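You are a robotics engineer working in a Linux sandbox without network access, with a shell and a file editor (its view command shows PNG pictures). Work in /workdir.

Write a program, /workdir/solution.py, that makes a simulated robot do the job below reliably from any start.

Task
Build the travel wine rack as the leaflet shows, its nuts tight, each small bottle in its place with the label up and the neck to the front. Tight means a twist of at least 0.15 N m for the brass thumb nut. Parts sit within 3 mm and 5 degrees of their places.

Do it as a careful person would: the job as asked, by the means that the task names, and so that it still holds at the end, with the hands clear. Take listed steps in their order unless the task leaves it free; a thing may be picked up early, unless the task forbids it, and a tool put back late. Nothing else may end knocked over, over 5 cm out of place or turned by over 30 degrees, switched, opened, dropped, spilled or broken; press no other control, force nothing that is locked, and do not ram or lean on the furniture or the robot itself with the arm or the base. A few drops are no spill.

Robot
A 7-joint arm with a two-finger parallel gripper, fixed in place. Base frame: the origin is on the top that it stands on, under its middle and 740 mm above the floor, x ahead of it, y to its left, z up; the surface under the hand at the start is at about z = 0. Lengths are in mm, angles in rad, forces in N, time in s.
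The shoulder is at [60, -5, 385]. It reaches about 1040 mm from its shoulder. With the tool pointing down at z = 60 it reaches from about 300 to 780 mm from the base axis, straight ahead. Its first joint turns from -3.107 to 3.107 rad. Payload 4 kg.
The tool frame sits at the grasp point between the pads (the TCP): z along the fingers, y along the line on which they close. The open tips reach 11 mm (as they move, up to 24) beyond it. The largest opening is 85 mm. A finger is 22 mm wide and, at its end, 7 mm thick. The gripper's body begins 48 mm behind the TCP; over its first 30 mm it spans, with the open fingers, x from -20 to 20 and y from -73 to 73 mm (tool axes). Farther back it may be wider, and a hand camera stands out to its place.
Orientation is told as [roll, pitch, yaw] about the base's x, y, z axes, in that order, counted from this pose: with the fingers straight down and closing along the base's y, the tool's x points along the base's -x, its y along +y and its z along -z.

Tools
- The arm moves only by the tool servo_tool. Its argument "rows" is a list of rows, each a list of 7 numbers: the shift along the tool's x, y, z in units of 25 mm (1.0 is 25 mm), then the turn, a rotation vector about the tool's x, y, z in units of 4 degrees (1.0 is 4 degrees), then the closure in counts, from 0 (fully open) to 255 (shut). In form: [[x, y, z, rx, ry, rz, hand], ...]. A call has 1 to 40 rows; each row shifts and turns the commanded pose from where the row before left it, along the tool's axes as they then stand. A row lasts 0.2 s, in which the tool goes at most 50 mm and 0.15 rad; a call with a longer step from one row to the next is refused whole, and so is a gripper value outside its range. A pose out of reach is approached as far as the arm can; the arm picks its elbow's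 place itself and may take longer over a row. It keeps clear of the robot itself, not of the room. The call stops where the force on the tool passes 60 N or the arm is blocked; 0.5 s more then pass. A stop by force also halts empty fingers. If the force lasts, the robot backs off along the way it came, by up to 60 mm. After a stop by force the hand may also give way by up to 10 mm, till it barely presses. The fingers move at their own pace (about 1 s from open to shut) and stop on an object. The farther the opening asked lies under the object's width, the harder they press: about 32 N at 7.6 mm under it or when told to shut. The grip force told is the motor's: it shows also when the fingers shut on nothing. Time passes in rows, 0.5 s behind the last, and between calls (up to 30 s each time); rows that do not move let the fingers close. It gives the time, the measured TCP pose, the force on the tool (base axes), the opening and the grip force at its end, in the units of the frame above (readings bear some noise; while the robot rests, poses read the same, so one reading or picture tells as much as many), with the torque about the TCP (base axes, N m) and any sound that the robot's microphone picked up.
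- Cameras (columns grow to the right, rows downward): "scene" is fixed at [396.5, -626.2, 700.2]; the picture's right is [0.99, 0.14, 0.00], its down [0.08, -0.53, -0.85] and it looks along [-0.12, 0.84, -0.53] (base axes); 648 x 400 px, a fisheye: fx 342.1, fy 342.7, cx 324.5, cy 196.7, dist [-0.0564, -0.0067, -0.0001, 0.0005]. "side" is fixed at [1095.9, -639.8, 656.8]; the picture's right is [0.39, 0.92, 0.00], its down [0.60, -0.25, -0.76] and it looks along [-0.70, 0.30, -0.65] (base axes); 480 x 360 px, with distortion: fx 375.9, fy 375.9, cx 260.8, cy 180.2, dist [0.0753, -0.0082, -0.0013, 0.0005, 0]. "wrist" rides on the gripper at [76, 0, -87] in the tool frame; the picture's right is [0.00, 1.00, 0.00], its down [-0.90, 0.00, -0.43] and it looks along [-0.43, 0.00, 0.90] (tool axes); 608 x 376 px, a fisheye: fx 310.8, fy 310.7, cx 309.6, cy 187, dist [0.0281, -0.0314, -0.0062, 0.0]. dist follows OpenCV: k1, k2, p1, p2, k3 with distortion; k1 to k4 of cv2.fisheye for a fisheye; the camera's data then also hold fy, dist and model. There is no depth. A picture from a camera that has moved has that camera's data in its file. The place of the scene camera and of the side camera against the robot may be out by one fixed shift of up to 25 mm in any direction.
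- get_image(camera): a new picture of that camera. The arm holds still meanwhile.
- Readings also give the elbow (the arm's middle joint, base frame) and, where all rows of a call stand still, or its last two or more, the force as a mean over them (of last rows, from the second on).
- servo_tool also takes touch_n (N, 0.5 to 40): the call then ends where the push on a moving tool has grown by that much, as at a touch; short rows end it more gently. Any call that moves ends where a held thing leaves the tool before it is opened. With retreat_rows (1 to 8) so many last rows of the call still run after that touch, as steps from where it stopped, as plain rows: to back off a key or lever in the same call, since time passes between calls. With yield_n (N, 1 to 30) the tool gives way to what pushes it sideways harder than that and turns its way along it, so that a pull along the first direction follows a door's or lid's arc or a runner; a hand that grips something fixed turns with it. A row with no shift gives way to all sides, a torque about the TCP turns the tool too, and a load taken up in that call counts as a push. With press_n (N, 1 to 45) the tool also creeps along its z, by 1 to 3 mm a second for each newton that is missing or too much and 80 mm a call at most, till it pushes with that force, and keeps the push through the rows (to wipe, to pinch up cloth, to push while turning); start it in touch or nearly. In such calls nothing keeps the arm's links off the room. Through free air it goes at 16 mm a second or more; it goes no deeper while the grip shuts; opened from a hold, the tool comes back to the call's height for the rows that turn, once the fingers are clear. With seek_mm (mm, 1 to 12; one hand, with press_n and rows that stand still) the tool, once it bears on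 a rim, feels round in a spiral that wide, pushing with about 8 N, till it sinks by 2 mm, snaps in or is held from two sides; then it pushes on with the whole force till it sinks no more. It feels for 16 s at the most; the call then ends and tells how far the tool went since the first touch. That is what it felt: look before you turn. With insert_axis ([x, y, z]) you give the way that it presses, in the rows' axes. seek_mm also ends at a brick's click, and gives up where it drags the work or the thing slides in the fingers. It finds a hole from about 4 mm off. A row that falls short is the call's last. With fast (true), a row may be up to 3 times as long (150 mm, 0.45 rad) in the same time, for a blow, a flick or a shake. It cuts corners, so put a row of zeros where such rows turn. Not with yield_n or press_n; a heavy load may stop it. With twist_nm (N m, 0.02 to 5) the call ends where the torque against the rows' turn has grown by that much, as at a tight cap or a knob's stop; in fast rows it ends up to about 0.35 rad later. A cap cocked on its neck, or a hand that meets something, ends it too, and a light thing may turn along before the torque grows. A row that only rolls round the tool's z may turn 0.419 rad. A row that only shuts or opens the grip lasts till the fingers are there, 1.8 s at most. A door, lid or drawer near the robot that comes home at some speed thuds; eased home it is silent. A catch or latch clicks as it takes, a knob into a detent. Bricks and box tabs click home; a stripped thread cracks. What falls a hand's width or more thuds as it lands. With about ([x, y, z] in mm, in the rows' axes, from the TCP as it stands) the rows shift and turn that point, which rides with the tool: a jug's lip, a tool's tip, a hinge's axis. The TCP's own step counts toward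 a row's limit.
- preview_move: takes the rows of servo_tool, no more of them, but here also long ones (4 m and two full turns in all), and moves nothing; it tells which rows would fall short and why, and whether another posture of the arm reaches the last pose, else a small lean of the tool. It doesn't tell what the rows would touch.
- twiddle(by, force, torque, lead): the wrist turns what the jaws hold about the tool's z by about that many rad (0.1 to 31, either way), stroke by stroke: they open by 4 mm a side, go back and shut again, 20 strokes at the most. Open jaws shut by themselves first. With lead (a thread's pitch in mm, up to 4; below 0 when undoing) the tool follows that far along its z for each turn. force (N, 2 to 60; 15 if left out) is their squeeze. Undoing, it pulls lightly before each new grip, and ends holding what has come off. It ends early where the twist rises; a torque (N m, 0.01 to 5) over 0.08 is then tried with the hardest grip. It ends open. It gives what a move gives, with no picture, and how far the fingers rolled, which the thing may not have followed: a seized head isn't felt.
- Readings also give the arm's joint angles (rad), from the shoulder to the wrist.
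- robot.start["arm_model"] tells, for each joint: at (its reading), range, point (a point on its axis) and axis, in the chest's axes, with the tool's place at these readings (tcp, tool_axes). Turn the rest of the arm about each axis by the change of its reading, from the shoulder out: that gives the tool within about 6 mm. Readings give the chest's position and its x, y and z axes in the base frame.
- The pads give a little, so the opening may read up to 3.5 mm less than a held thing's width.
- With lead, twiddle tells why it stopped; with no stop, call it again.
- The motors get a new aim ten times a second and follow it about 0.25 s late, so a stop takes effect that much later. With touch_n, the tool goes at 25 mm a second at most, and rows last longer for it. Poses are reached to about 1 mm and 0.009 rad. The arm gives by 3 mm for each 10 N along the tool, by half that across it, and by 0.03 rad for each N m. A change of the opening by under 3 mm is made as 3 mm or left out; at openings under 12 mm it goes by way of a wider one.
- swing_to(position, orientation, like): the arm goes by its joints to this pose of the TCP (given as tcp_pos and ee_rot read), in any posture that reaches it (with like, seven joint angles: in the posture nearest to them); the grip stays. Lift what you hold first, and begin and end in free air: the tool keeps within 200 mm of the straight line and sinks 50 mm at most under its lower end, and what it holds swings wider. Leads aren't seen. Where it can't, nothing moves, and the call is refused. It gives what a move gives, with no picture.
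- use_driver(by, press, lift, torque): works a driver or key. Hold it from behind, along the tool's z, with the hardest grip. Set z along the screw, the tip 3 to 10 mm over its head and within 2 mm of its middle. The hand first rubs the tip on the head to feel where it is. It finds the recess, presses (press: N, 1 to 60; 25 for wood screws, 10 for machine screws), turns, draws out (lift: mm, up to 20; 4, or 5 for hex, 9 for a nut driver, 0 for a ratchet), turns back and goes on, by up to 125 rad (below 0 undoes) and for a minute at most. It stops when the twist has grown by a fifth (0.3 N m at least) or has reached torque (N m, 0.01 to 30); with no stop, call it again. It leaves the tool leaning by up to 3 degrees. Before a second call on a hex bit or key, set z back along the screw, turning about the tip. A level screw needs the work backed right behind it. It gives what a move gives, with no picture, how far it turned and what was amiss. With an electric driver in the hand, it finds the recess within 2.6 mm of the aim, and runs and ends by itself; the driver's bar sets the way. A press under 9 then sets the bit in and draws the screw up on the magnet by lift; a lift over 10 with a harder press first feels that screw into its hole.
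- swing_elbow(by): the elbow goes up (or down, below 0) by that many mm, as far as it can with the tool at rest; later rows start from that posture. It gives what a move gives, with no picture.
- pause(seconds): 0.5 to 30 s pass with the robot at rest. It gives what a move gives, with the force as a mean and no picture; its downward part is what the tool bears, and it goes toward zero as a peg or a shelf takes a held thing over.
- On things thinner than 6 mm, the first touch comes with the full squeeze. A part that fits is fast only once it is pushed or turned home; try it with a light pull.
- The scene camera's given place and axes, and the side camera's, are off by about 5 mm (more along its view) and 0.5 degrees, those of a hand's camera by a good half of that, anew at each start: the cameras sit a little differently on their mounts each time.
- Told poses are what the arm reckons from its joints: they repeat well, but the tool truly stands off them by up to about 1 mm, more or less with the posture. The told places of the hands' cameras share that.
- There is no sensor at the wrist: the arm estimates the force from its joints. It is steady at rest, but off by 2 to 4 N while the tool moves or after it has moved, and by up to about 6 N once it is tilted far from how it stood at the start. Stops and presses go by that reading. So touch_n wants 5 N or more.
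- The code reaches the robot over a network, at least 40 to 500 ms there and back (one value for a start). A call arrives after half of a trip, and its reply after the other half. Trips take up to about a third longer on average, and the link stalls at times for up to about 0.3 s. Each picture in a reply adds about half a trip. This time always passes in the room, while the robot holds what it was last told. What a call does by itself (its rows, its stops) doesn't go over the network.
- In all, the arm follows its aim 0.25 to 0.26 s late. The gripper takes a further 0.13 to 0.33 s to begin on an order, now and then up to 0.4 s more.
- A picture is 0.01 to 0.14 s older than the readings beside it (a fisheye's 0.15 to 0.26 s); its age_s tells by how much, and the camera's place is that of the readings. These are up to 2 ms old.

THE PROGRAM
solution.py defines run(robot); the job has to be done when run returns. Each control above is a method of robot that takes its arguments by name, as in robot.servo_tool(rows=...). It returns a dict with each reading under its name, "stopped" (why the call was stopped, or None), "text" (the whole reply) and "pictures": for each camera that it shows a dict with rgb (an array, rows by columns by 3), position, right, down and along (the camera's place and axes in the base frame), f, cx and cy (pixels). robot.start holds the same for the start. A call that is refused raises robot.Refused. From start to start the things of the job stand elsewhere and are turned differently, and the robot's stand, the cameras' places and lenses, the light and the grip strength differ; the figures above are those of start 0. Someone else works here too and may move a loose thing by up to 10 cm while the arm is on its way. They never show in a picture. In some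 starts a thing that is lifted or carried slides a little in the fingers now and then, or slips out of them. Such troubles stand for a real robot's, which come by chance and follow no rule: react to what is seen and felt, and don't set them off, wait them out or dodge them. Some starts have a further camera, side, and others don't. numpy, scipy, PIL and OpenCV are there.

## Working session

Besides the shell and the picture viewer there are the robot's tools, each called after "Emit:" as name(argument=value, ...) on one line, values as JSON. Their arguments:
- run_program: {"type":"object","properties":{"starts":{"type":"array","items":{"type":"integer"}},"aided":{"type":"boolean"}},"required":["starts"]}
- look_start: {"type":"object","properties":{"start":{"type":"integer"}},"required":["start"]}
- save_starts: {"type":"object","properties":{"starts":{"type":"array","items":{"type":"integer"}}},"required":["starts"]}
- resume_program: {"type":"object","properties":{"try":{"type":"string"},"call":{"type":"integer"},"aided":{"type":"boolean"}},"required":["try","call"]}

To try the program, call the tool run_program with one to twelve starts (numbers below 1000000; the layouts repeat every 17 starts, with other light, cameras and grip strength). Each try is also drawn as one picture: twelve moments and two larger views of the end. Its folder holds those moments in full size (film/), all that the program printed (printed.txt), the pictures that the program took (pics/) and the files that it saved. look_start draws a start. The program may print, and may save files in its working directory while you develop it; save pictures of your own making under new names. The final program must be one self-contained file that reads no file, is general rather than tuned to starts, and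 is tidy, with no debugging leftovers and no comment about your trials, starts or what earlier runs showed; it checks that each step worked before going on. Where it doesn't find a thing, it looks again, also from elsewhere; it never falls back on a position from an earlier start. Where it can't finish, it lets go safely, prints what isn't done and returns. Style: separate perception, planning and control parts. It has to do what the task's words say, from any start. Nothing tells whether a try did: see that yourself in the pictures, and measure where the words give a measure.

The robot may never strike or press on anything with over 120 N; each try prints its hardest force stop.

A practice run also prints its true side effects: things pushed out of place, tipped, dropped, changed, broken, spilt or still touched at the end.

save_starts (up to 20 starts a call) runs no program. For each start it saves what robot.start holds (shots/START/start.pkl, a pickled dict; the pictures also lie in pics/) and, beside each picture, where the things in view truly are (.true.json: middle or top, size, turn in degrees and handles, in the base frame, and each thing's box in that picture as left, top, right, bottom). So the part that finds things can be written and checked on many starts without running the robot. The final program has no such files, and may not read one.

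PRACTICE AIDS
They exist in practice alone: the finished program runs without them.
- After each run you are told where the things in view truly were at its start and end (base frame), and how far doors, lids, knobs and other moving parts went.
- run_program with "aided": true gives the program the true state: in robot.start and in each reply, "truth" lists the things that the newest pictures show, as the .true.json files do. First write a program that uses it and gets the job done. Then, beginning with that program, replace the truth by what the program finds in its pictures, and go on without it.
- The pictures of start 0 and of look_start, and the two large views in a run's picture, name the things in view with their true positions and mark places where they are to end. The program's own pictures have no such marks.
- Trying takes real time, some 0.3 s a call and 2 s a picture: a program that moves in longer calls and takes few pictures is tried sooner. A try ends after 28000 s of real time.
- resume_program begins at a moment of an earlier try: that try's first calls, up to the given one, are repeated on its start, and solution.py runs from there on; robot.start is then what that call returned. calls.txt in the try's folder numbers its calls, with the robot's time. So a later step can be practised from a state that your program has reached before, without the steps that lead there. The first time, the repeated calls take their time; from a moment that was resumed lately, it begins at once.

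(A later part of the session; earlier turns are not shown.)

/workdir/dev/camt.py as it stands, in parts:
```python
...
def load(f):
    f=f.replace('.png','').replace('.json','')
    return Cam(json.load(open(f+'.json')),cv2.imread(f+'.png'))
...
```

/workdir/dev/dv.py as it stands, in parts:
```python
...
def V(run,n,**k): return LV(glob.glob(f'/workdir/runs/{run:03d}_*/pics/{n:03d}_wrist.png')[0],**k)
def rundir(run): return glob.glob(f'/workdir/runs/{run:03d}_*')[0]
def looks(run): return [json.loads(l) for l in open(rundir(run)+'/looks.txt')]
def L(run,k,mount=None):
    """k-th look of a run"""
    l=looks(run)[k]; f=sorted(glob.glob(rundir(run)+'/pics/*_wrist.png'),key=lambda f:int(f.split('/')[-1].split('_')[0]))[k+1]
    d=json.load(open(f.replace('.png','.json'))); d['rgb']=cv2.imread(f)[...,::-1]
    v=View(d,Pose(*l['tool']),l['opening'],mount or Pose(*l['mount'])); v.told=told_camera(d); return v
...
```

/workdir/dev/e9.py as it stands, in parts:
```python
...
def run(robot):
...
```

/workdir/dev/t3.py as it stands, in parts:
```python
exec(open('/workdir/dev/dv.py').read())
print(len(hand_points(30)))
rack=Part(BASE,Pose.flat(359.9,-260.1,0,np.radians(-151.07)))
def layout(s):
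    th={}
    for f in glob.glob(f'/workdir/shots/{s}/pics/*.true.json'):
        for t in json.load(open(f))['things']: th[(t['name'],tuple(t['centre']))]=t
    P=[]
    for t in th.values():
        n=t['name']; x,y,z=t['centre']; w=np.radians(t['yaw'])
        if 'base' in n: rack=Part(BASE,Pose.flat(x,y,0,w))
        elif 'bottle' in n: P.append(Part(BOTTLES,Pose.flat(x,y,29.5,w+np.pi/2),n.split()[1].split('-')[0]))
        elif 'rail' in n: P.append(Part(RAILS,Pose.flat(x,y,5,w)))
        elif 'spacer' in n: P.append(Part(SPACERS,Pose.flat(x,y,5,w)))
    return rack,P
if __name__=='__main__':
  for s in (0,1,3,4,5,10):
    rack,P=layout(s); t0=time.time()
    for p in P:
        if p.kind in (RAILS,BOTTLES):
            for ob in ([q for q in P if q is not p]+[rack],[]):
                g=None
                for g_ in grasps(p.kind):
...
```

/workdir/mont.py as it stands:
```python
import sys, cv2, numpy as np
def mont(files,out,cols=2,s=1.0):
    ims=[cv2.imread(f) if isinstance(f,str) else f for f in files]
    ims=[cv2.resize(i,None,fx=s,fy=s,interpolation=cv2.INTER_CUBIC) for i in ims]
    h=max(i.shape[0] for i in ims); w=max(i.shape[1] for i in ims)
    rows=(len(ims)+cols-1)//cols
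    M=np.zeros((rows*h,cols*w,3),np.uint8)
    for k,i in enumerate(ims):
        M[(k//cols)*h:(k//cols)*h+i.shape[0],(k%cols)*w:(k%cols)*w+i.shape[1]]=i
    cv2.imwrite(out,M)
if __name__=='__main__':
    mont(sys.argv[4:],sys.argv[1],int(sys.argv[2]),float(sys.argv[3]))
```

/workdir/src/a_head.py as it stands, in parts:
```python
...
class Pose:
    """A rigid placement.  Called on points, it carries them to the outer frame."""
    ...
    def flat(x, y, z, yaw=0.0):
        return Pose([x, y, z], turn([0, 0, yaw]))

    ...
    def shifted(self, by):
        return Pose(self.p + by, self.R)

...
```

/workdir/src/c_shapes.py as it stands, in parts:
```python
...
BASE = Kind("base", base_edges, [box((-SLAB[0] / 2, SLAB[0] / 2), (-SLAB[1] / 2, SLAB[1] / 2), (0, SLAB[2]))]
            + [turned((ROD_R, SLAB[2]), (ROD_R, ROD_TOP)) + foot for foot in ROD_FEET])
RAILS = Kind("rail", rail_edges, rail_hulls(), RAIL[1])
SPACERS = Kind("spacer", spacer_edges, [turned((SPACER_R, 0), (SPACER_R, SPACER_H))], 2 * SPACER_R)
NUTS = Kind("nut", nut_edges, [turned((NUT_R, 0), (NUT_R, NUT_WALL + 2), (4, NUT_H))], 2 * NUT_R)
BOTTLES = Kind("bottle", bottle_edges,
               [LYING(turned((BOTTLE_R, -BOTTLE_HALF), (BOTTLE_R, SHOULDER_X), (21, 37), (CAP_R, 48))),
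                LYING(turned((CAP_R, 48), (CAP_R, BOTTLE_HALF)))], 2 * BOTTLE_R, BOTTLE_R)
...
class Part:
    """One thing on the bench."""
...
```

Emit:
run_program(starts=[21,23,25,26,27,29,30,33], aided=true)

```text
start 21: the program ran to its end; ended at 125 s after 54 calls; force stops 0; side effects: none; picture: runs/012_start21/film.png
truly, at the start (base frame, mm): marble rack base middle [353.0, 113.0, 68.0], turned 45.0 degrees; small green-labelled bottle middle [118.0, -278.0, 30.0], turned -132.0 degrees; small red-labelled bottle middle [165.0, -221.0, 30.0], turned 48.0 degrees; small blue-labelled bottle middle [218.0, -169.0, 30.0], turned -132.0 degrees; walnut rail middle [286.0, -294.0, 20.0], turned 48.0 degrees; brass spacer middle [209.0, -72.0, 31.0], turned 48.0 degrees; walnut rail middle [326.0, -331.0, 20.0], turned 48.0 degrees; brass spacer middle [246.0, -106.0, 31.0], turned 48.0 degrees; small white-labelled bottle middle [709.0, 328.0, 30.0], turned 45.0 degrees; small purple-labelled bottle middle [660.0, 272.0, 30.0], turned -135.0 degrees; small yellow-labelled bottle middle [604.0, 223.0, 30.0], turned 45.0 degrees; walnut rail middle [735.0, 157.0, 20.0], turned 45.0 degrees; brass spacer middle [510.0, 224.0, 31.0], turned 45.0 degrees; walnut rail middle [774.0, 119.0, 20.0], turned 45.0 degrees; brass spacer middle [545.0, 189.0, 31.0], turned 45.0 degrees; brass thumb nut middle [283.0, -139.0, 16.0], turned 48.0 degrees
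truly, at the end (base frame, mm): marble rack base middle [353.0, 113.0, 68.0], turned 45.0 degrees; small green-labelled bottle middle [118.0, -278.0, 30.0], turned -132.0 degrees; small red-labelled bottle middle [165.0, -221.0, 30.0], turned 48.0 degrees; small blue-labelled bottle middle [218.0, -169.0, 30.0], turned -132.0 degrees; walnut rail middle [286.0, -294.0, 20.0], turned 48.0 degrees; brass spacer middle [209.0, -72.0, 31.0], turned 48.0 degrees; walnut rail middle [326.0, -331.0, 20.0], turned 48.0 degrees; brass spacer middle [246.0, -106.0, 31.0], turned 48.0 degrees; small white-labelled bottle middle [709.0, 328.0, 30.0], turned 45.0 degrees; small purple-labelled bottle middle [660.0, 272.0, 30.0], turned -135.0 degrees; small yellow-labelled bottle middle [604.0, 223.0, 30.0], turned 45.0 degrees; walnut rail middle [735.0, 157.0, 20.0], turned 45.0 degrees; brass spacer middle [510.0, 224.0, 31.0], turned 45.0 degrees; walnut rail middle [774.0, 119.0, 20.0], turned 45.0 degrees; brass spacer middle [545.0, 189.0, 31.0], turned 45.0 degrees; brass thumb nut middle [283.0, -139.0, 16.0], turned 48.0 degrees

start 23: the program ran to its end; ended at 115 s after 54 calls; force stops 0; side effects: none; picture: runs/012_start23/film.png
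truly, at the start (base frame, mm): marble rack base middle [382.0, -220.0, 68.0], turned -75.0 degrees; small green-labelled bottle middle [-19.0, -265.0, 30.0], turned 173.0 degrees; small red-labelled bottle middle [55.0, -270.0, 30.0], turned -7.0 degrees; small blue-labelled bottle middle [128.0, -283.0, 30.0], turned 173.0 degrees; walnut rail middle [66.0, -412.0, 20.0], turned -7.0 degrees; brass spacer middle [203.0, -220.0, 31.0], turned -7.0 degrees; walnut rail middle [59.0, -465.0, 20.0], turned -7.0 degrees; brass spacer middle [196.0, -270.0, 31.0], turned -7.0 degrees; small white-labelled bottle middle [833.0, -270.0, 30.0], turned 0.0 degrees; small purple-labelled bottle middle [759.0, -274.0, 30.0], turned 180.0 degrees; small yellow-labelled bottle middle [685.0, -270.0, 30.0], turned 0.0 degrees; walnut rail middle [731.0, -409.0, 20.0], turned 0.0 degrees; brass spacer middle [619.0, -202.0, 31.0], turned 0.0 degrees; walnut rail middle [731.0, -463.0, 20.0], turned 0.0 degrees; brass spacer middle [619.0, -252.0, 31.0], turned 0.0 degrees; brass thumb nut middle [190.0, -320.0, 16.0], turned -7.0 degrees
truly, at the end (base frame, mm): marble rack base middle [382.0, -220.0, 68.0], turned -75.0 degrees; small green-labelled bottle middle [-19.0, -265.0, 30.0], turned 173.0 degrees; small red-labelled bottle middle [55.0, -270.0, 30.0], turned -7.0 degrees; small blue-labelled bottle middle [128.0, -283.0, 30.0], turned 173.0 degrees; walnut rail middle [66.0, -412.0, 20.0], turned -7.0 degrees; brass spacer middle [203.0, -220.0, 31.0], turned -7.0 degrees; walnut rail middle [59.0, -465.0, 20.0], turned -7.0 degrees; brass spacer middle [196.0, -270.0, 31.0], turned -7.0 degrees; small white-labelled bottle middle [833.0, -270.0, 30.0], turned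 0.0 degrees; small purple-labelled bottle middle [759.0, -274.0, 30.0], turned 180.0 degrees; small yellow-labelled bottle middle [685.0, -270.0, 30.0], turned 0.0 degrees; walnut rail middle [731.0, -409.0, 20.0], turned 0.0 degrees; brass spacer middle [619.0, -202.0, 31.0], turned 0.0 degrees; walnut rail middle [731.0, -463.0, 20.0], turned 0.0 degrees; brass spacer middle [619.0, -252.0, 31.0], turned 0.0 degrees; brass thumb nut middle [190.0, -320.0, 16.0], turned -7.0 degrees

start 25: the program ran to its end; ended at 106 s after 54 calls; force stops 0; side effects: none; picture: runs/012_start25/film.png
truly, at the start (base frame, mm): marble rack base middle [365.0, -178.0, 68.0], turned -20.0 degrees; small green-labelled bottle middle [-81.0, -284.0, 30.0], turned -174.0 degrees; small red-labelled bottle middle [-7.0, -272.0, 30.0], turned 6.0 degrees; small blue-labelled bottle middle [67.0, -268.0, 30.0], turned -174.0 degrees; walnut rail middle [36.0, -420.0, 20.0], turned 3.0 degrees; brass spacer middle [124.0, -189.0, 31.0], turned 6.0 degrees; walnut rail middle [42.0, -461.0, 20.0], turned 6.0 degrees; brass spacer middle [130.0, -238.0, 31.0], turned 6.0 degrees; small white-labelled bottle middle [783.0, -270.0, 30.0], turned 0.0 degrees; small purple-labelled bottle middle [709.0, -274.0, 30.0], turned 180.0 degrees; small yellow-labelled bottle middle [635.0, -270.0, 30.0], turned 0.0 degrees; walnut rail middle [681.0, -409.0, 20.0], turned 0.0 degrees; brass spacer middle [569.0, -202.0, 31.0], turned 0.0 degrees; walnut rail middle [681.0, -463.0, 20.0], turned 0.0 degrees; brass spacer middle [569.0, -252.0, 31.0], turned 0.0 degrees; brass thumb nut middle [135.0, -288.0, 16.0], turned 6.0 degrees
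truly, at the end (base frame, mm): marble rack base middle [365.0, -178.0, 68.0], turned -20.0 degrees; small green-labelled bottle middle [-81.0, -284.0, 30.0], turned -174.0 degrees; small red-labelled bottle middle [-7.0, -272.0, 30.0], turned 6.0 degrees; small blue-labelled bottle middle [67.0, -268.0, 30.0], turned -174.0 degrees; walnut rail middle [36.0, -420.0, 20.0], turned 3.0 degrees; brass spacer middle [124.0, -189.0, 31.0], turned 6.0 degrees; walnut rail middle [42.0, -461.0, 20.0], turned 6.0 degrees; brass spacer middle [130.0, -238.0, 31.0], turned 6.0 degrees; small white-labelled bottle middle [783.0, -270.0, 30.0], turned 0.0 degrees; small purple-labelled bottle middle [709.0, -274.0, 30.0], turned 180.0 degrees; small yellow-labelled bottle middle [635.0, -270.0, 30.0], turned 0.0 degrees; walnut rail middle [681.0, -409.0, 20.0], turned 0.0 degrees; brass spacer middle [569.0, -202.0, 31.0], turned 0.0 degrees; walnut rail middle [681.0, -463.0, 20.0], turned 0.0 degrees; brass spacer middle [569.0, -252.0, 31.0], turned 0.0 degrees; brass thumb nut middle [135.0, -288.0, 16.0], turned 6.0 degrees

start 26: the program ran to its end; ended at 108 s after 54 calls; force stops 0; side effects: none; picture: runs/012_start26/film.png
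truly, at the start (base frame, mm): marble rack base middle [387.0, -255.0, 68.0], turned 64.0 degrees; small green-labelled bottle middle [-62.0, -279.0, 30.0], turned 178.0 degrees; small red-labelled bottle middle [13.0, -278.0, 30.0], turned -2.0 degrees; small blue-labelled bottle middle [86.0, -285.0, 30.0], turned 178.0 degrees; walnut rail middle [35.0, -418.0, 20.0], turned -2.0 degrees; brass spacer middle [155.0, -216.0, 31.0], turned -2.0 degrees; walnut rail middle [33.0, -472.0, 20.0], turned -2.0 degrees; brass spacer middle [153.0, -266.0, 31.0], turned -2.0 degrees; small white-labelled bottle middle [783.0, -270.0, 30.0], turned 0.0 degrees; small purple-labelled bottle middle [709.0, -274.0, 30.0], turned 180.0 degrees; small yellow-labelled bottle middle [635.0, -270.0, 30.0], turned 0.0 degrees; walnut rail middle [681.0, -409.0, 20.0], turned 0.0 degrees; brass spacer middle [569.0, -202.0, 31.0], turned 0.0 degrees; walnut rail middle [681.0, -463.0, 20.0], turned 0.0 degrees; brass spacer middle [569.0, -252.0, 31.0], turned 0.0 degrees; brass thumb nut middle [151.0, -316.0, 16.0], turned -2.0 degrees
truly, at the end (base frame, mm): marble rack base middle [387.0, -255.0, 68.0], turned 64.0 degrees; small green-labelled bottle middle [-62.0, -279.0, 30.0], turned 178.0 degrees; small red-labelled bottle middle [13.0, -278.0, 30.0], turned -2.0 degrees; small blue-labelled bottle middle [86.0, -285.0, 30.0], turned 178.0 degrees; walnut rail middle [35.0, -418.0, 20.0], turned -2.0 degrees; brass spacer middle [155.0, -216.0, 31.0], turned -2.0 degrees; walnut rail middle [33.0, -472.0, 20.0], turned -2.0 degrees; brass spacer middle [153.0, -266.0, 31.0], turned -2.0 degrees; small white-labelled bottle middle [783.0, -270.0, 30.0], turned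 0.0 degrees; small purple-labelled bottle middle [709.0, -274.0, 30.0], turned 180.0 degrees; small yellow-labelled bottle middle [635.0, -270.0, 30.0], turned 0.0 degrees; walnut rail middle [681.0, -409.0, 20.0], turned 0.0 degrees; brass spacer middle [569.0, -202.0, 31.0], turned 0.0 degrees; walnut rail middle [681.0, -463.0, 20.0], turned 0.0 degrees; brass spacer middle [569.0, -252.0, 31.0], turned 0.0 degrees; brass thumb nut middle [151.0, -316.0, 16.0], turned -2.0 degrees

start 27: the program ran to its end; ended at 110 s after 54 calls; force stops 0; side effects: none; picture: runs/012_start27/film.png
truly, at the start (base frame, mm): marble rack base middle [322.0, -213.0, 68.0], turned -46.0 degrees; small green-labelled bottle middle [-113.0, -281.0, 30.0], turned -175.0 degrees; small red-labelled bottle middle [-39.0, -271.0, 30.0], turned 5.0 degrees; small blue-labelled bottle middle [35.0, -269.0, 30.0], turned -175.0 degrees; walnut rail middle [0.0, -407.0, 20.0], turned 5.0 degrees; brass spacer middle [95.0, -192.0, 31.0], turned 5.0 degrees; walnut rail middle [4.0, -461.0, 20.0], turned 5.0 degrees; brass spacer middle [99.0, -242.0, 31.0], turned 5.0 degrees; small white-labelled bottle middle [733.0, -270.0, 30.0], turned 0.0 degrees; small purple-labelled bottle middle [659.0, -274.0, 30.0], turned 180.0 degrees; small yellow-labelled bottle middle [585.0, -270.0, 30.0], turned 0.0 degrees; walnut rail middle [631.0, -409.0, 20.0], turned 0.0 degrees; brass spacer middle [519.0, -202.0, 31.0], turned 0.0 degrees; walnut rail middle [631.0, -463.0, 20.0], turned 0.0 degrees; brass spacer middle [519.0, -252.0, 31.0], turned 0.0 degrees; brass thumb nut middle [103.0, -291.0, 16.0], turned 5.0 degrees
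truly, at the end (base frame, mm): marble rack base middle [322.0, -213.0, 68.0], turned -46.0 degrees; small green-labelled bottle middle [-113.0, -281.0, 30.0], turned -175.0 degrees; small red-labelled bottle middle [-39.0, -271.0, 30.0], turned 5.0 degrees; small blue-labelled bottle middle [35.0, -269.0, 30.0], turned -175.0 degrees; walnut rail middle [0.0, -407.0, 20.0], turned 5.0 degrees; brass spacer middle [95.0, -192.0, 31.0], turned 5.0 degrees; walnut rail middle [4.0, -461.0, 20.0], turned 5.0 degrees; brass spacer middle [99.0, -242.0, 31.0], turned 5.0 degrees; small white-labelled bottle middle [733.0, -270.0, 30.0], turned 0.0 degrees; small purple-labelled bottle middle [659.0, -274.0, 30.0], turned 180.0 degrees; small yellow-labelled bottle middle [585.0, -270.0, 30.0], turned 0.0 degrees; walnut rail middle [631.0, -409.0, 20.0], turned 0.0 degrees; brass spacer middle [519.0, -202.0, 31.0], turned 0.0 degrees; walnut rail middle [631.0, -463.0, 20.0], turned 0.0 degrees; brass spacer middle [519.0, -252.0, 31.0], turned 0.0 degrees; brass thumb nut middle [103.0, -291.0, 16.0], turned 5.0 degrees

start 29: the program ran to its end; ended at 119 s after 54 calls; force stops 0; side effects: none; picture: runs/012_start29/film.png
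truly, at the start (base frame, mm): marble rack base middle [416.0, -272.0, 68.0], turned 99.0 degrees; small green-labelled bottle middle [-1.0, -274.0, 30.0], turned 180.0 degrees; small red-labelled bottle middle [73.0, -270.0, 30.0], turned 0.0 degrees; small blue-labelled bottle middle [147.0, -274.0, 30.0], turned 180.0 degrees; walnut rail middle [101.0, -409.0, 20.0], turned 0.0 degrees; brass spacer middle [213.0, -202.0, 31.0], turned 0.0 degrees; walnut rail middle [101.0, -463.0, 20.0], turned 0.0 degrees; brass spacer middle [213.0, -252.0, 31.0], turned 0.0 degrees; small white-labelled bottle middle [833.0, -270.0, 30.0], turned 0.0 degrees; small purple-labelled bottle middle [759.0, -274.0, 30.0], turned 180.0 degrees; small yellow-labelled bottle middle [685.0, -270.0, 30.0], turned 0.0 degrees; walnut rail middle [731.0, -409.0, 20.0], turned 0.0 degrees; brass spacer middle [619.0, -202.0, 31.0], turned 0.0 degrees; walnut rail middle [731.0, -463.0, 20.0], turned 0.0 degrees; brass spacer middle [619.0, -252.0, 31.0], turned 0.0 degrees; brass thumb nut middle [213.0, -302.0, 16.0], turned 0.0 degrees
truly, at the end (base frame, mm): marble rack base middle [416.0, -272.0, 68.0], turned 99.0 degrees; small green-labelled bottle middle [-1.0, -274.0, 30.0], turned 180.0 degrees; small red-labelled bottle middle [73.0, -270.0, 30.0], turned 0.0 degrees; small blue-labelled bottle middle [147.0, -274.0, 30.0], turned 180.0 degrees; walnut rail middle [101.0, -409.0, 20.0], turned 0.0 degrees; brass spacer middle [213.0, -202.0, 31.0], turned 0.0 degrees; walnut rail middle [101.0, -463.0, 20.0], turned 0.0 degrees; brass spacer middle [213.0, -252.0, 31.0], turned 0.0 degrees; small white-labelled bottle middle [833.0, -270.0, 30.0], turned 0.0 degrees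; small purple-labelled bottle middle [759.0, -274.0, 30.0], turned 180.0 degrees; small yellow-labelled bottle middle [685.0, -270.0, 30.0], turned 0.0 degrees; walnut rail middle [731.0, -409.0, 20.0], turned 0.0 degrees; brass spacer middle [619.0, -202.0, 31.0], turned 0.0 degrees; walnut rail middle [731.0, -463.0, 20.0], turned 0.0 degrees; brass spacer middle [619.0, -252.0, 31.0], turned 0.0 degrees; brass thumb nut middle [213.0, -302.0, 16.0], turned 0.0 degrees

start 30: the program ran to its end; ended at 123 s after 54 calls; force stops 0; side effects: none; picture: runs/012_start30/film.png
truly, at the start (base frame, mm): marble rack base middle [376.0, -167.0, 68.0], turned 83.0 degrees; small green-labelled bottle middle [-2.0, -242.0, 30.0], turned -177.0 degrees; small red-labelled bottle middle [72.0, -234.0, 30.0], turned 3.0 degrees; small blue-labelled bottle middle [146.0, -234.0, 30.0], turned -177.0 degrees; walnut rail middle [107.0, -371.0, 20.0], turned 3.0 degrees; brass spacer middle [208.0, -159.0, 31.0], turned 3.0 degrees; walnut rail middle [110.0, -425.0, 20.0], turned 3.0 degrees; brass spacer middle [211.0, -209.0, 31.0], turned 3.0 degrees; small white-labelled bottle middle [833.0, -220.0, 30.0], turned 0.0 degrees; small purple-labelled bottle middle [759.0, -224.0, 30.0], turned 180.0 degrees; small yellow-labelled bottle middle [685.0, -220.0, 30.0], turned 0.0 degrees; walnut rail middle [731.0, -359.0, 20.0], turned 0.0 degrees; brass spacer middle [619.0, -152.0, 31.0], turned 0.0 degrees; walnut rail middle [731.0, -413.0, 20.0], turned 0.0 degrees; brass spacer middle [619.0, -202.0, 31.0], turned 0.0 degrees; brass thumb nut middle [213.0, -259.0, 16.0], turned 3.0 degrees
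truly, at the end (base frame, mm): marble rack base middle [376.0, -167.0, 68.0], turned 83.0 degrees; small green-labelled bottle middle [-2.0, -242.0, 30.0], turned -177.0 degrees; small red-labelled bottle middle [72.0, -234.0, 30.0], turned 3.0 degrees; small blue-labelled bottle middle [146.0, -234.0, 30.0], turned -177.0 degrees; walnut rail middle [107.0, -371.0, 20.0], turned 3.0 degrees; brass spacer middle [208.0, -159.0, 31.0], turned 3.0 degrees; walnut rail middle [110.0, -425.0, 20.0], turned 3.0 degrees; brass spacer middle [211.0, -209.0, 31.0], turned 3.0 degrees; small white-labelled bottle middle [833.0, -220.0, 30.0], turned 0.0 degrees; small purple-labelled bottle middle [759.0, -224.0, 30.0], turned 180.0 degrees; small yellow-labelled bottle middle [685.0, -220.0, 30.0], turned 0.0 degrees; walnut rail middle [731.0, -359.0, 20.0], turned 0.0 degrees; brass spacer middle [619.0, -152.0, 31.0], turned 0.0 degrees; walnut rail middle [731.0, -413.0, 20.0], turned 0.0 degrees; brass spacer middle [619.0, -202.0, 31.0], turned 0.0 degrees; brass thumb nut middle [213.0, -259.0, 16.0], turned 3.0 degrees

start 33: the program ran to its end; ended at 115 s after 55 calls; force stops 0; side effects: none; picture: runs/012_start33/film.png
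truly, at the start (base frame, mm): marble rack base middle [405.0, -237.0, 68.0], turned -75.0 degrees; small green-labelled bottle middle [-5.0, -293.0, 30.0], turned -177.0 degrees; small red-labelled bottle middle [69.0, -285.0, 30.0], turned 3.0 degrees; small blue-labelled bottle middle [143.0, -285.0, 30.0], turned -177.0 degrees; walnut rail middle [104.0, -422.0, 20.0], turned 3.0 degrees; brass spacer middle [205.0, -210.0, 31.0], turned 3.0 degrees; walnut rail middle [107.0, -476.0, 20.0], turned 3.0 degrees; brass spacer middle [208.0, -260.0, 31.0], turned 3.0 degrees; small white-labelled bottle middle [833.0, -270.0, 30.0], turned 0.0 degrees; small purple-labelled bottle middle [759.0, -274.0, 30.0], turned 180.0 degrees; small yellow-labelled bottle middle [685.0, -270.0, 30.0], turned 0.0 degrees; walnut rail middle [731.0, -409.0, 20.0], turned 0.0 degrees; brass spacer middle [619.0, -202.0, 31.0], turned 0.0 degrees; walnut rail middle [731.0, -463.0, 20.0], turned 0.0 degrees; brass spacer middle [619.0, -252.0, 31.0], turned 0.0 degrees; brass thumb nut middle [210.0, -310.0, 16.0], turned 3.0 degrees
truly, at the end (base frame, mm): marble rack base middle [405.0, -237.0, 68.0], turned -75.0 degrees; small green-labelled bottle middle [-5.0, -293.0, 30.0], turned -177.0 degrees; small red-labelled bottle middle [69.0, -285.0, 30.0], turned 3.0 degrees; small blue-labelled bottle middle [143.0, -285.0, 30.0], turned -177.0 degrees; walnut rail middle [104.0, -422.0, 20.0], turned 3.0 degrees; brass spacer middle [205.0, -210.0, 31.0], turned 3.0 degrees; walnut rail middle [107.0, -476.0, 20.0], turned 3.0 degrees; brass spacer middle [208.0, -260.0, 31.0], turned 3.0 degrees; small white-labelled bottle middle [833.0, -270.0, 30.0], turned 0.0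 degrees; small purple-labelled bottle middle [759.0, -274.0, 30.0], turned 180.0 degrees; small yellow-labelled bottle middle [685.0, -270.0, 30.0], turned 0.0 degrees; walnut rail middle [731.0, -409.0, 20.0], turned 0.0 degrees; brass spacer middle [619.0, -202.0, 31.0], turned 0.0 degrees; walnut rail middle [731.0, -463.0, 20.0], turned 0.0 degrees; brass spacer middle [619.0, -252.0, 31.0], turned 0.0 degrees; brass thumb nut middle [210.0, -310.0, 16.0], turned 3.0 degrees
```

```bash
cd /workdir; python3 - <<'E'
s=open('dev/dv.py').read()
s=s.replace("def rundir(run): return glob.glob(f'/workdir/runs/{run:03d}_*')[0]","def rundir(run): return glob.glob(f'/workdir/runs/{run[0]:03d}_start{run[1]}' if isinstance(run,tuple) else f'/workdir/runs/{run:03d}_*')[0]")
s+='''
def layout(s):
    th={}
    for f in glob.glob(f'/workdir/shots/{s%17}/pics/*.true.json'):
        for t in json.load(open(f))['things']: th[(t['name'],tuple(t['centre']))]=t
    P=[]
    for t in th.values():
        n=t['name']; x,y,z=t['centre']; w=np.radians(t['yaw'])
        if 'base' in n: rack=Part(BASE,Pose.flat(x,y,0,w))
        elif 'bottle' in n: P.append(Part(BOTTLES,Pose.flat(x,y,29.5,w+np.pi/2),n.split()[1].split('-')[0]))
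        elif 'rail' in n: P.append(Part(RAILS,Pose.flat(x,y,5,w)))
        elif 'spacer' in n: P.append(Part(SPACERS,Pose.flat(x,y,5,w)))
    S=[p for p in P if p.kind is SPACERS]
    for a in S:
        for b in S:
            d=b.pose.p-a.pose.p
            if 40<np.linalg.norm(d)<60 and d@a.pose.R[:,1]<0: P+=[Part(NUTS,b.pose.shifted(-50*k*a.pose.R[:,1])) for k in (1,2)]
    return rack,P
'''
open('dev/dv.py','w').write(s)
E
cat > dev/t2.py <<'E'
exec(open('/workdir/dev/dv.py').read())
mont([L((12,s),k).rgb[...,::-1] for s in (21,23,29,33) for k in (5,13,16,21)],'v/a.png',4,.8)
E
python3 dev/t2.py
```

```text
(no output)
```

View /workdir/v/a.png

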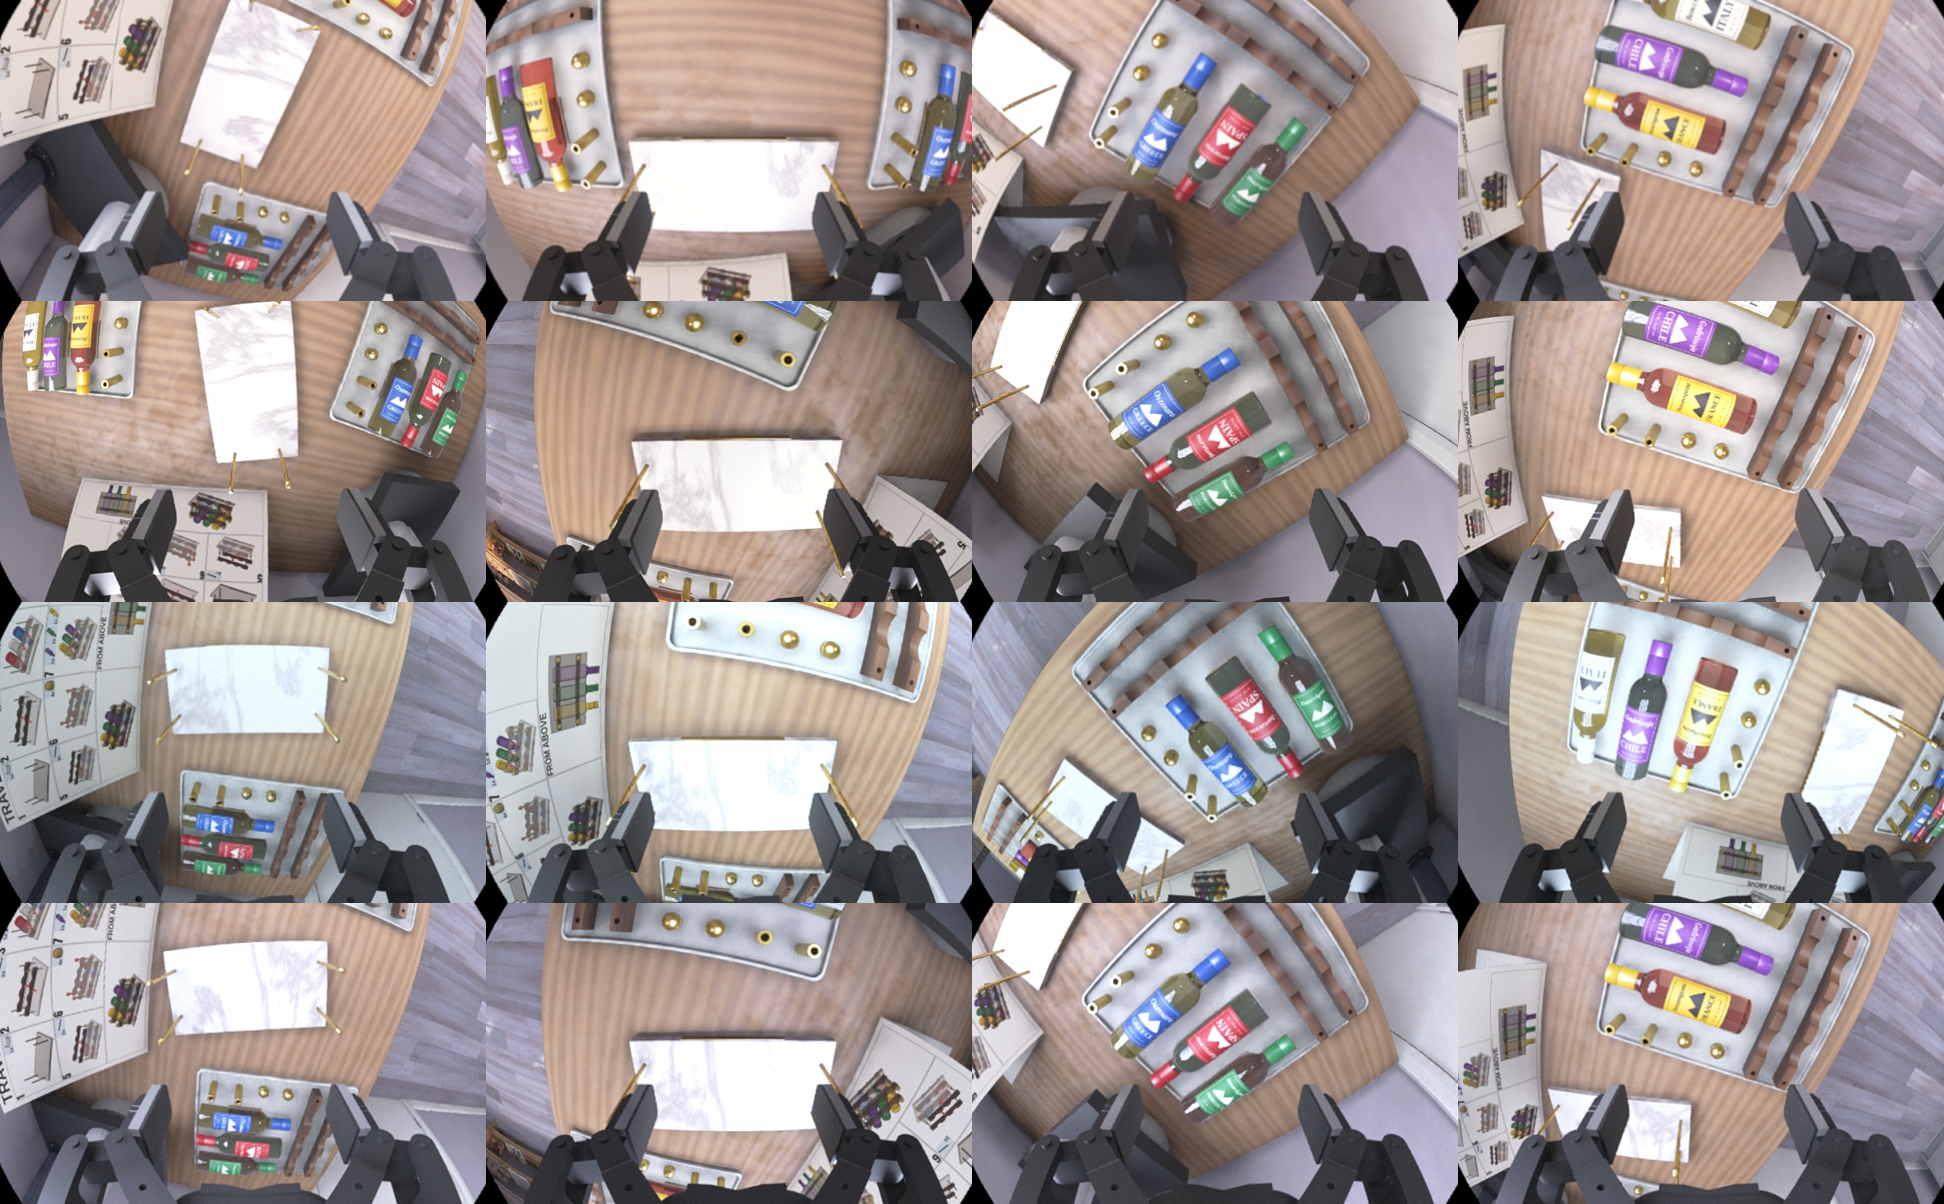

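```bash
cd /workdir; ls; ls src dev; wc -l src/*.py dev/*.py; cat b.sh pr.sh
```

```text
__pycache__
b.sh
dev
mont.py
pics
pr.sh
runs
shots
solution.py
src
start0
v
dev:
ba.py
camt.py
crop.py
dbg.py
dv.py
e1.py
e2.py
e3.py
e4.py
e5.py
e6.py
e7.py
e8.py
e9.py
lib0.py
lib1.py
t1.py
t2.py
t3.py
tab.py

src:
a_head.py
b_cam.py
c_shapes.py
d_fit.py
e_scene.py
m_plan.py
n_grasp.py
p_arm.py
  168 src/a_head.py
   75 src/b_cam.py
  195 src/c_shapes.py
  131 src/d_fit.py
   33 src/e_scene.py
   64 src/m_plan.py
  143 src/n_grasp.py
   99 src/p_arm.py
   36 dev/ba.py
   38 dev/camt.py
    9 dev/crop.py
   13 dev/dbg.py
   57 dev/dv.py
   19 dev/e1.py
   23 dev/e2.py
   22 dev/e3.py
   29 dev/e4.py
   21 dev/e5.py
   19 dev/e6.py
   29 dev/e7.py
   90 dev/e8.py
   24 dev/e9.py
   35 dev/lib0.py
   57 dev/lib1.py
   20 dev/t1.py
    2 dev/t2.py
   26 dev/t3.py
   12 dev/tab.py
 1489 total
#!/bin/bash
cd /workdir; cat src/[a-z]_*.py "$@" > solution.py; python3 -m py_compile solution.py
#!/bin/bash
# compact print of a run's log
sed -e "s/{'mean force.*//; s/stopped in row \([0-9]*\): the force on the tool changed.*/TOUCH \1/; s/  */ /g; s/'//g" runs/$(ls runs | grep "^$(printf %03d $1)_")/printed.txt | cut -c1-${2:-170}
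```

```bash
cd /workdir; cat src/a_head.py src/b_cam.py
```

```text
"""Builds the travel wine rack: rails, bottles, spacers, rails, nuts, bottles.

The file has five parts: what is known of the parts and the hand, perception,
planning, control, and the job itself.  Lengths are in mm, angles in rad.
"""
from functools import lru_cache
from itertools import combinations, product

import cv2
import numpy as np
from scipy import ndimage
from scipy.spatial import ConvexHull
from scipy.spatial.transform import Rotation

# =============================================================================
# Knowledge: the kit, the leaflet and the hand
# =============================================================================
# The rack's frame: origin on the table under the slab's middle, x to the right
# and y to the back as seen from the front, which bears the brass strip.
SLAB = np.array([270.0, 150.0, 16.0])
ROD_X, ROD_Y, ROD_R, ROD_TOP = 118.0, 40.0, 3.0, 136.0
STRIP_HALF = 65.0

# A rail's frame: origin under its middle, x along it.
RAIL = np.array([260.0, 16.0, 30.0])
HOLE_R = 3.3
CRADLE_PITCH, CRADLE_R, CRADLE_DEPTH = 68.0, 25.0, 12.0

# Spacers and nuts have their origin under their middle.
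SPACER_R, SPACER_H, BORE_R = 7.3, 52.0, 3.7
NUT_R, NUT_H, NUT_WALL = 10.5, 22.0, 12.0
THREAD_PITCH = 1.0

# A bottle's frame: origin in its middle, x to the neck, z through the label.
BOTTLE_R, BOTTLE_HALF, CAP_R = 24.5, 95.0, 12.6
LABEL_X, LABEL_ARC = (-65.0, 10.0), 1.25
SHOULDER_X, CAP_X = 24.0, 55.0
BOTTLE_BALANCE = -20.0

# The leaflet: the heights of the tiers, and the bottles from left to right.
LOWER_Z = SLAB[2]
SPACER_Z = LOWER_Z + RAIL[2]
UPPER_Z = SPACER_Z + SPACER_H
NUT_Z = UPPER_Z + RAIL[2]
LOWER_ROW, UPPER_ROW = ("red", "white", "blue"), ("yellow", "green", "purple")
BOTTLE_Y, BOTTLE_OVER_RAIL = -37.0, RAIL[2] - CRADLE_DEPTH + BOTTLE_R

TRAY_Z = 5.0

TOOL_DOWN = np.diag([-1.0, 1.0, -1.0])
UP = np.array([0.0, 0.0, 1.0])


class Trouble(Exception):
    """A step that could not be done."""


def turn(vector):
    return Rotation.from_rotvec(vector).as_matrix()


def wrap(angle, period=2 * np.pi):
    return (angle + period / 2) % period - period / 2


class Pose:
    """A rigid placement.  Called on points, it carries them to the outer frame."""

    def __init__(self, p=(0, 0, 0), R=np.eye(3)):
        self.p, self.R = np.array(p, float), np.array(R, float)

    @staticmethod
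    def flat(x, y, z, yaw=0.0):
        return Pose([x, y, z], turn([0, 0, yaw]))

    def __call__(self, points):
        return np.asarray(points, float) @ self.R.T + self.p

    def __matmul__(self, other):
        return Pose(self(other.p), self.R @ other.R)

    @property
    def inverse(self):
        return Pose(-self.R.T @ self.p, self.R.T)

    @property
    def yaw(self):
        return np.arctan2(self.R[1, 0], self.R[0, 0])

    def shifted(self, by):
        return Pose(self.p + by, self.R)

    def nudged(self, step):
        """This pose, shifted and turned along its own axes."""
        return self @ Pose(step[:3], turn(step[3:6]))

    def step_to(self, other):
        rel = self.inverse @ other
        return np.concatenate([rel.p, Rotation.from_matrix(rel.R).as_rotvec()])


def box(xs, ys, zs):
    return np.array([[x, y, z] for x in xs for y in ys for z in zs], float)


def spokes(first, last, count):
    angles = np.linspace(first, last, count)
    return np.column_stack([np.cos(angles), np.sin(angles), np.zeros(count)])


def turned(*rings):
    """The corners of a body of revolution round z, from (radius, z) pairs."""
    return np.vstack([radius * spokes(0, 2 * np.pi, 17)[1:] + z * UP for radius, z in rings])


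class Solid:
    """A convex body, given by its corners."""

    def __init__(self, corners):
        self.corners = corners
        faces = np.unique(ConvexHull(corners).equations.round(5), axis=0)
        self.normals, self.levels = faces[:, :3], faces[:, 3]

    def distance(self, points):
        return (points @ self.normals.T + self.levels).max(1)

    def crosses(self, start, ends, margin):
        """Which of the lines from start to these ends come within the margin."""
        rate = (ends - start) @ self.normals.T + 1e-9
        share = (margin - self.normals @ start - self.levels) / rate
        return np.where(rate < 0, share, 0).max(1) < np.where(rate > 0, share, 1).min(1)


def tip_reach(opening):
    """How far the fingertips reach beyond the TCP at this opening."""
    return np.sqrt(57.3 ** 2 - (opening / 2 - 5.6) ** 2) - 32.9


def finger_hulls(opening):
    """The fingers and their knuckles as convex point sets in the tool frame."""
    half, tip = opening / 2, tip_reach(opening)
    hulls = []
    for side in (-1, 1):
        hulls.append(np.vstack([box((-11, 11), (side * half, side * (half + 7.5)), (tip, tip - 38)),
                                box((-8, 8), (side * (half + 13.7),), (tip - 9, tip - 38))]))
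        hulls.append(np.vstack([box((-14, 14), (side * half, side * (half + 14)), (tip - 38,)),
                                box((-12, 12), (side * (half + 31),), (tip - 46,)),
                                box((-20, 20), (side * 8, side * 66), (-80,))]))
    return hulls



def body_hulls():
    """The gripper's body and wrist, the camera, and the two boxes beside it."""
    return [turned((36, -70), (46, -100), (46, -190)), box((62, 98), (-14, 14), (-80, -135)),
            box((30, 80), (-48, 48), (-135, -190)), box((-65, -35), (-20, 20), (-95, -145))]


@lru_cache(None)
def hand_points(opening):
    """Points all over the skin of the hand, in the tool frame."""
    points = []
    for hull in finger_hulls(opening) + body_hulls():
        grid = box(*(np.arange(low, high + 5, 5) for low, high in zip(hull.min(0), hull.max(0))))
        points.append(grid[np.abs(Solid(hull).distance(grid) + 2.5) <= 2.51])
        if len(hull) <= 16:
            points += [np.linspace(a, b, 9) for a, b in combinations(hull, 2)]
    return np.vstack(points)

# =============================================================================
# Perception: pictures
# =============================================================================
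def told_camera(picture):
    u, _, vt = np.linalg.svd(np.array([picture[k] for k in ("right", "down", "along")], float).T)
    return Pose(picture["position"], u @ vt)


class View:
    """One picture of the wrist camera, with the tool's pose when it was taken
    and the camera's mount, which is its pose in the tool frame."""

    def __init__(self, picture, tool, opening, mount):
        self.rgb = np.ascontiguousarray(picture["rgb"][..., :3])
        self.focal = np.array([picture["f"], picture.get("fy", picture["f"])], float)
        self.centre = np.array([picture["cx"], picture["cy"]], float)
        self.dist = np.array(picture.get("dist", [0, 0, 0, 0]), float)
        self.tool, self.opening = tool, opening
        self.remount(mount)
        r, g, b = np.moveaxis(self.rgb.astype(np.float32), 2, 0)
        self.channels = np.dstack([(r + 2 * g + b) / 4, r - g, (r + g) / 2 - b])
        self.free = self._lens_mask() & ~self.covered([tool(h) for h in finger_hulls(opening)], 4)

    def remount(self, mount):
        self.mount, self.camera = mount, self.tool @ mount

    def _stretch(self, angle):
        return 1 + sum(k * angle ** (2 * i + 2) for i, k in enumerate(self.dist))

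    def project(self, points):
        q = (np.asarray(points, float) - self.camera.p) @ self.camera.R
        radius = np.maximum(np.hypot(q[..., 0], q[..., 1]), 1e-9)
        angle = np.minimum(np.arctan2(radius, q[..., 2]), 1.3)
        return self.centre + self.focal * q[..., :2] * (angle * self._stretch(angle) / radius)[..., None]

    def rays(self, pixels):
        q = (np.asarray(pixels, float) - self.centre) / self.focal
        radius = np.maximum(np.hypot(q[..., 0], q[..., 1]), 1e-9)
        angle = radius
        for _ in range(8):
            angle = radius / self._stretch(angle)
        local = np.concatenate([q * (np.sin(angle) / radius)[..., None], np.cos(angle)[..., None]], -1)
        return local @ self.camera.R.T

    def on_level(self, pixels, z):
        rays = self.rays(pixels)
        return self.camera.p + rays * ((z - self.camera.p[2]) / rays[..., 2])[..., None]

    def _lens_mask(self):
        rows, cols = np.indices(self.rgb.shape[:2])
        mask = np.hypot(cols - self.centre[0], rows - self.centre[1]) < 0.98 * self.focal[0]
        mask[:3] = mask[-3:] = False
        mask[:, :3] = mask[:, -3:] = False
        return mask

    def covered(self, hulls, margin=2):
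        """The pixels behind which these convex point sets stand."""
        mask = np.zeros(self.rgb.shape[:2], np.uint8)
        for hull in hulls:
            pixels = self.project(hull).astype(np.float32)
            cv2.fillConvexPoly(mask, np.round(cv2.convexHull(pixels)).astype(np.int32), 1)
        return cv2.dilate(mask, np.ones((2 * margin + 1,) * 2, np.uint8)) > 0

    def sample(self, image, pixels):
        flat = pixels.reshape(-1, pixels.shape[-2], 2).astype(np.float32)
        values = cv2.remap(image, flat[..., 0], flat[..., 1], cv2.INTER_LINEAR, borderMode=cv2.BORDER_REPLICATE)
        return values.reshape(pixels.shape[:-1] + image.shape[2:])

    @staticmethod
    def inside(mask, pixels):
        col, row = np.moveaxis(np.round(pixels).astype(int), -1, 0)
        within = (col >= 0) & (col < mask.shape[1]) & (row >= 0) & (row < mask.shape[0])
        return within & mask[np.clip(row, 0, mask.shape[0] - 1), np.clip(col, 0, mask.shape[1] - 1)]
```

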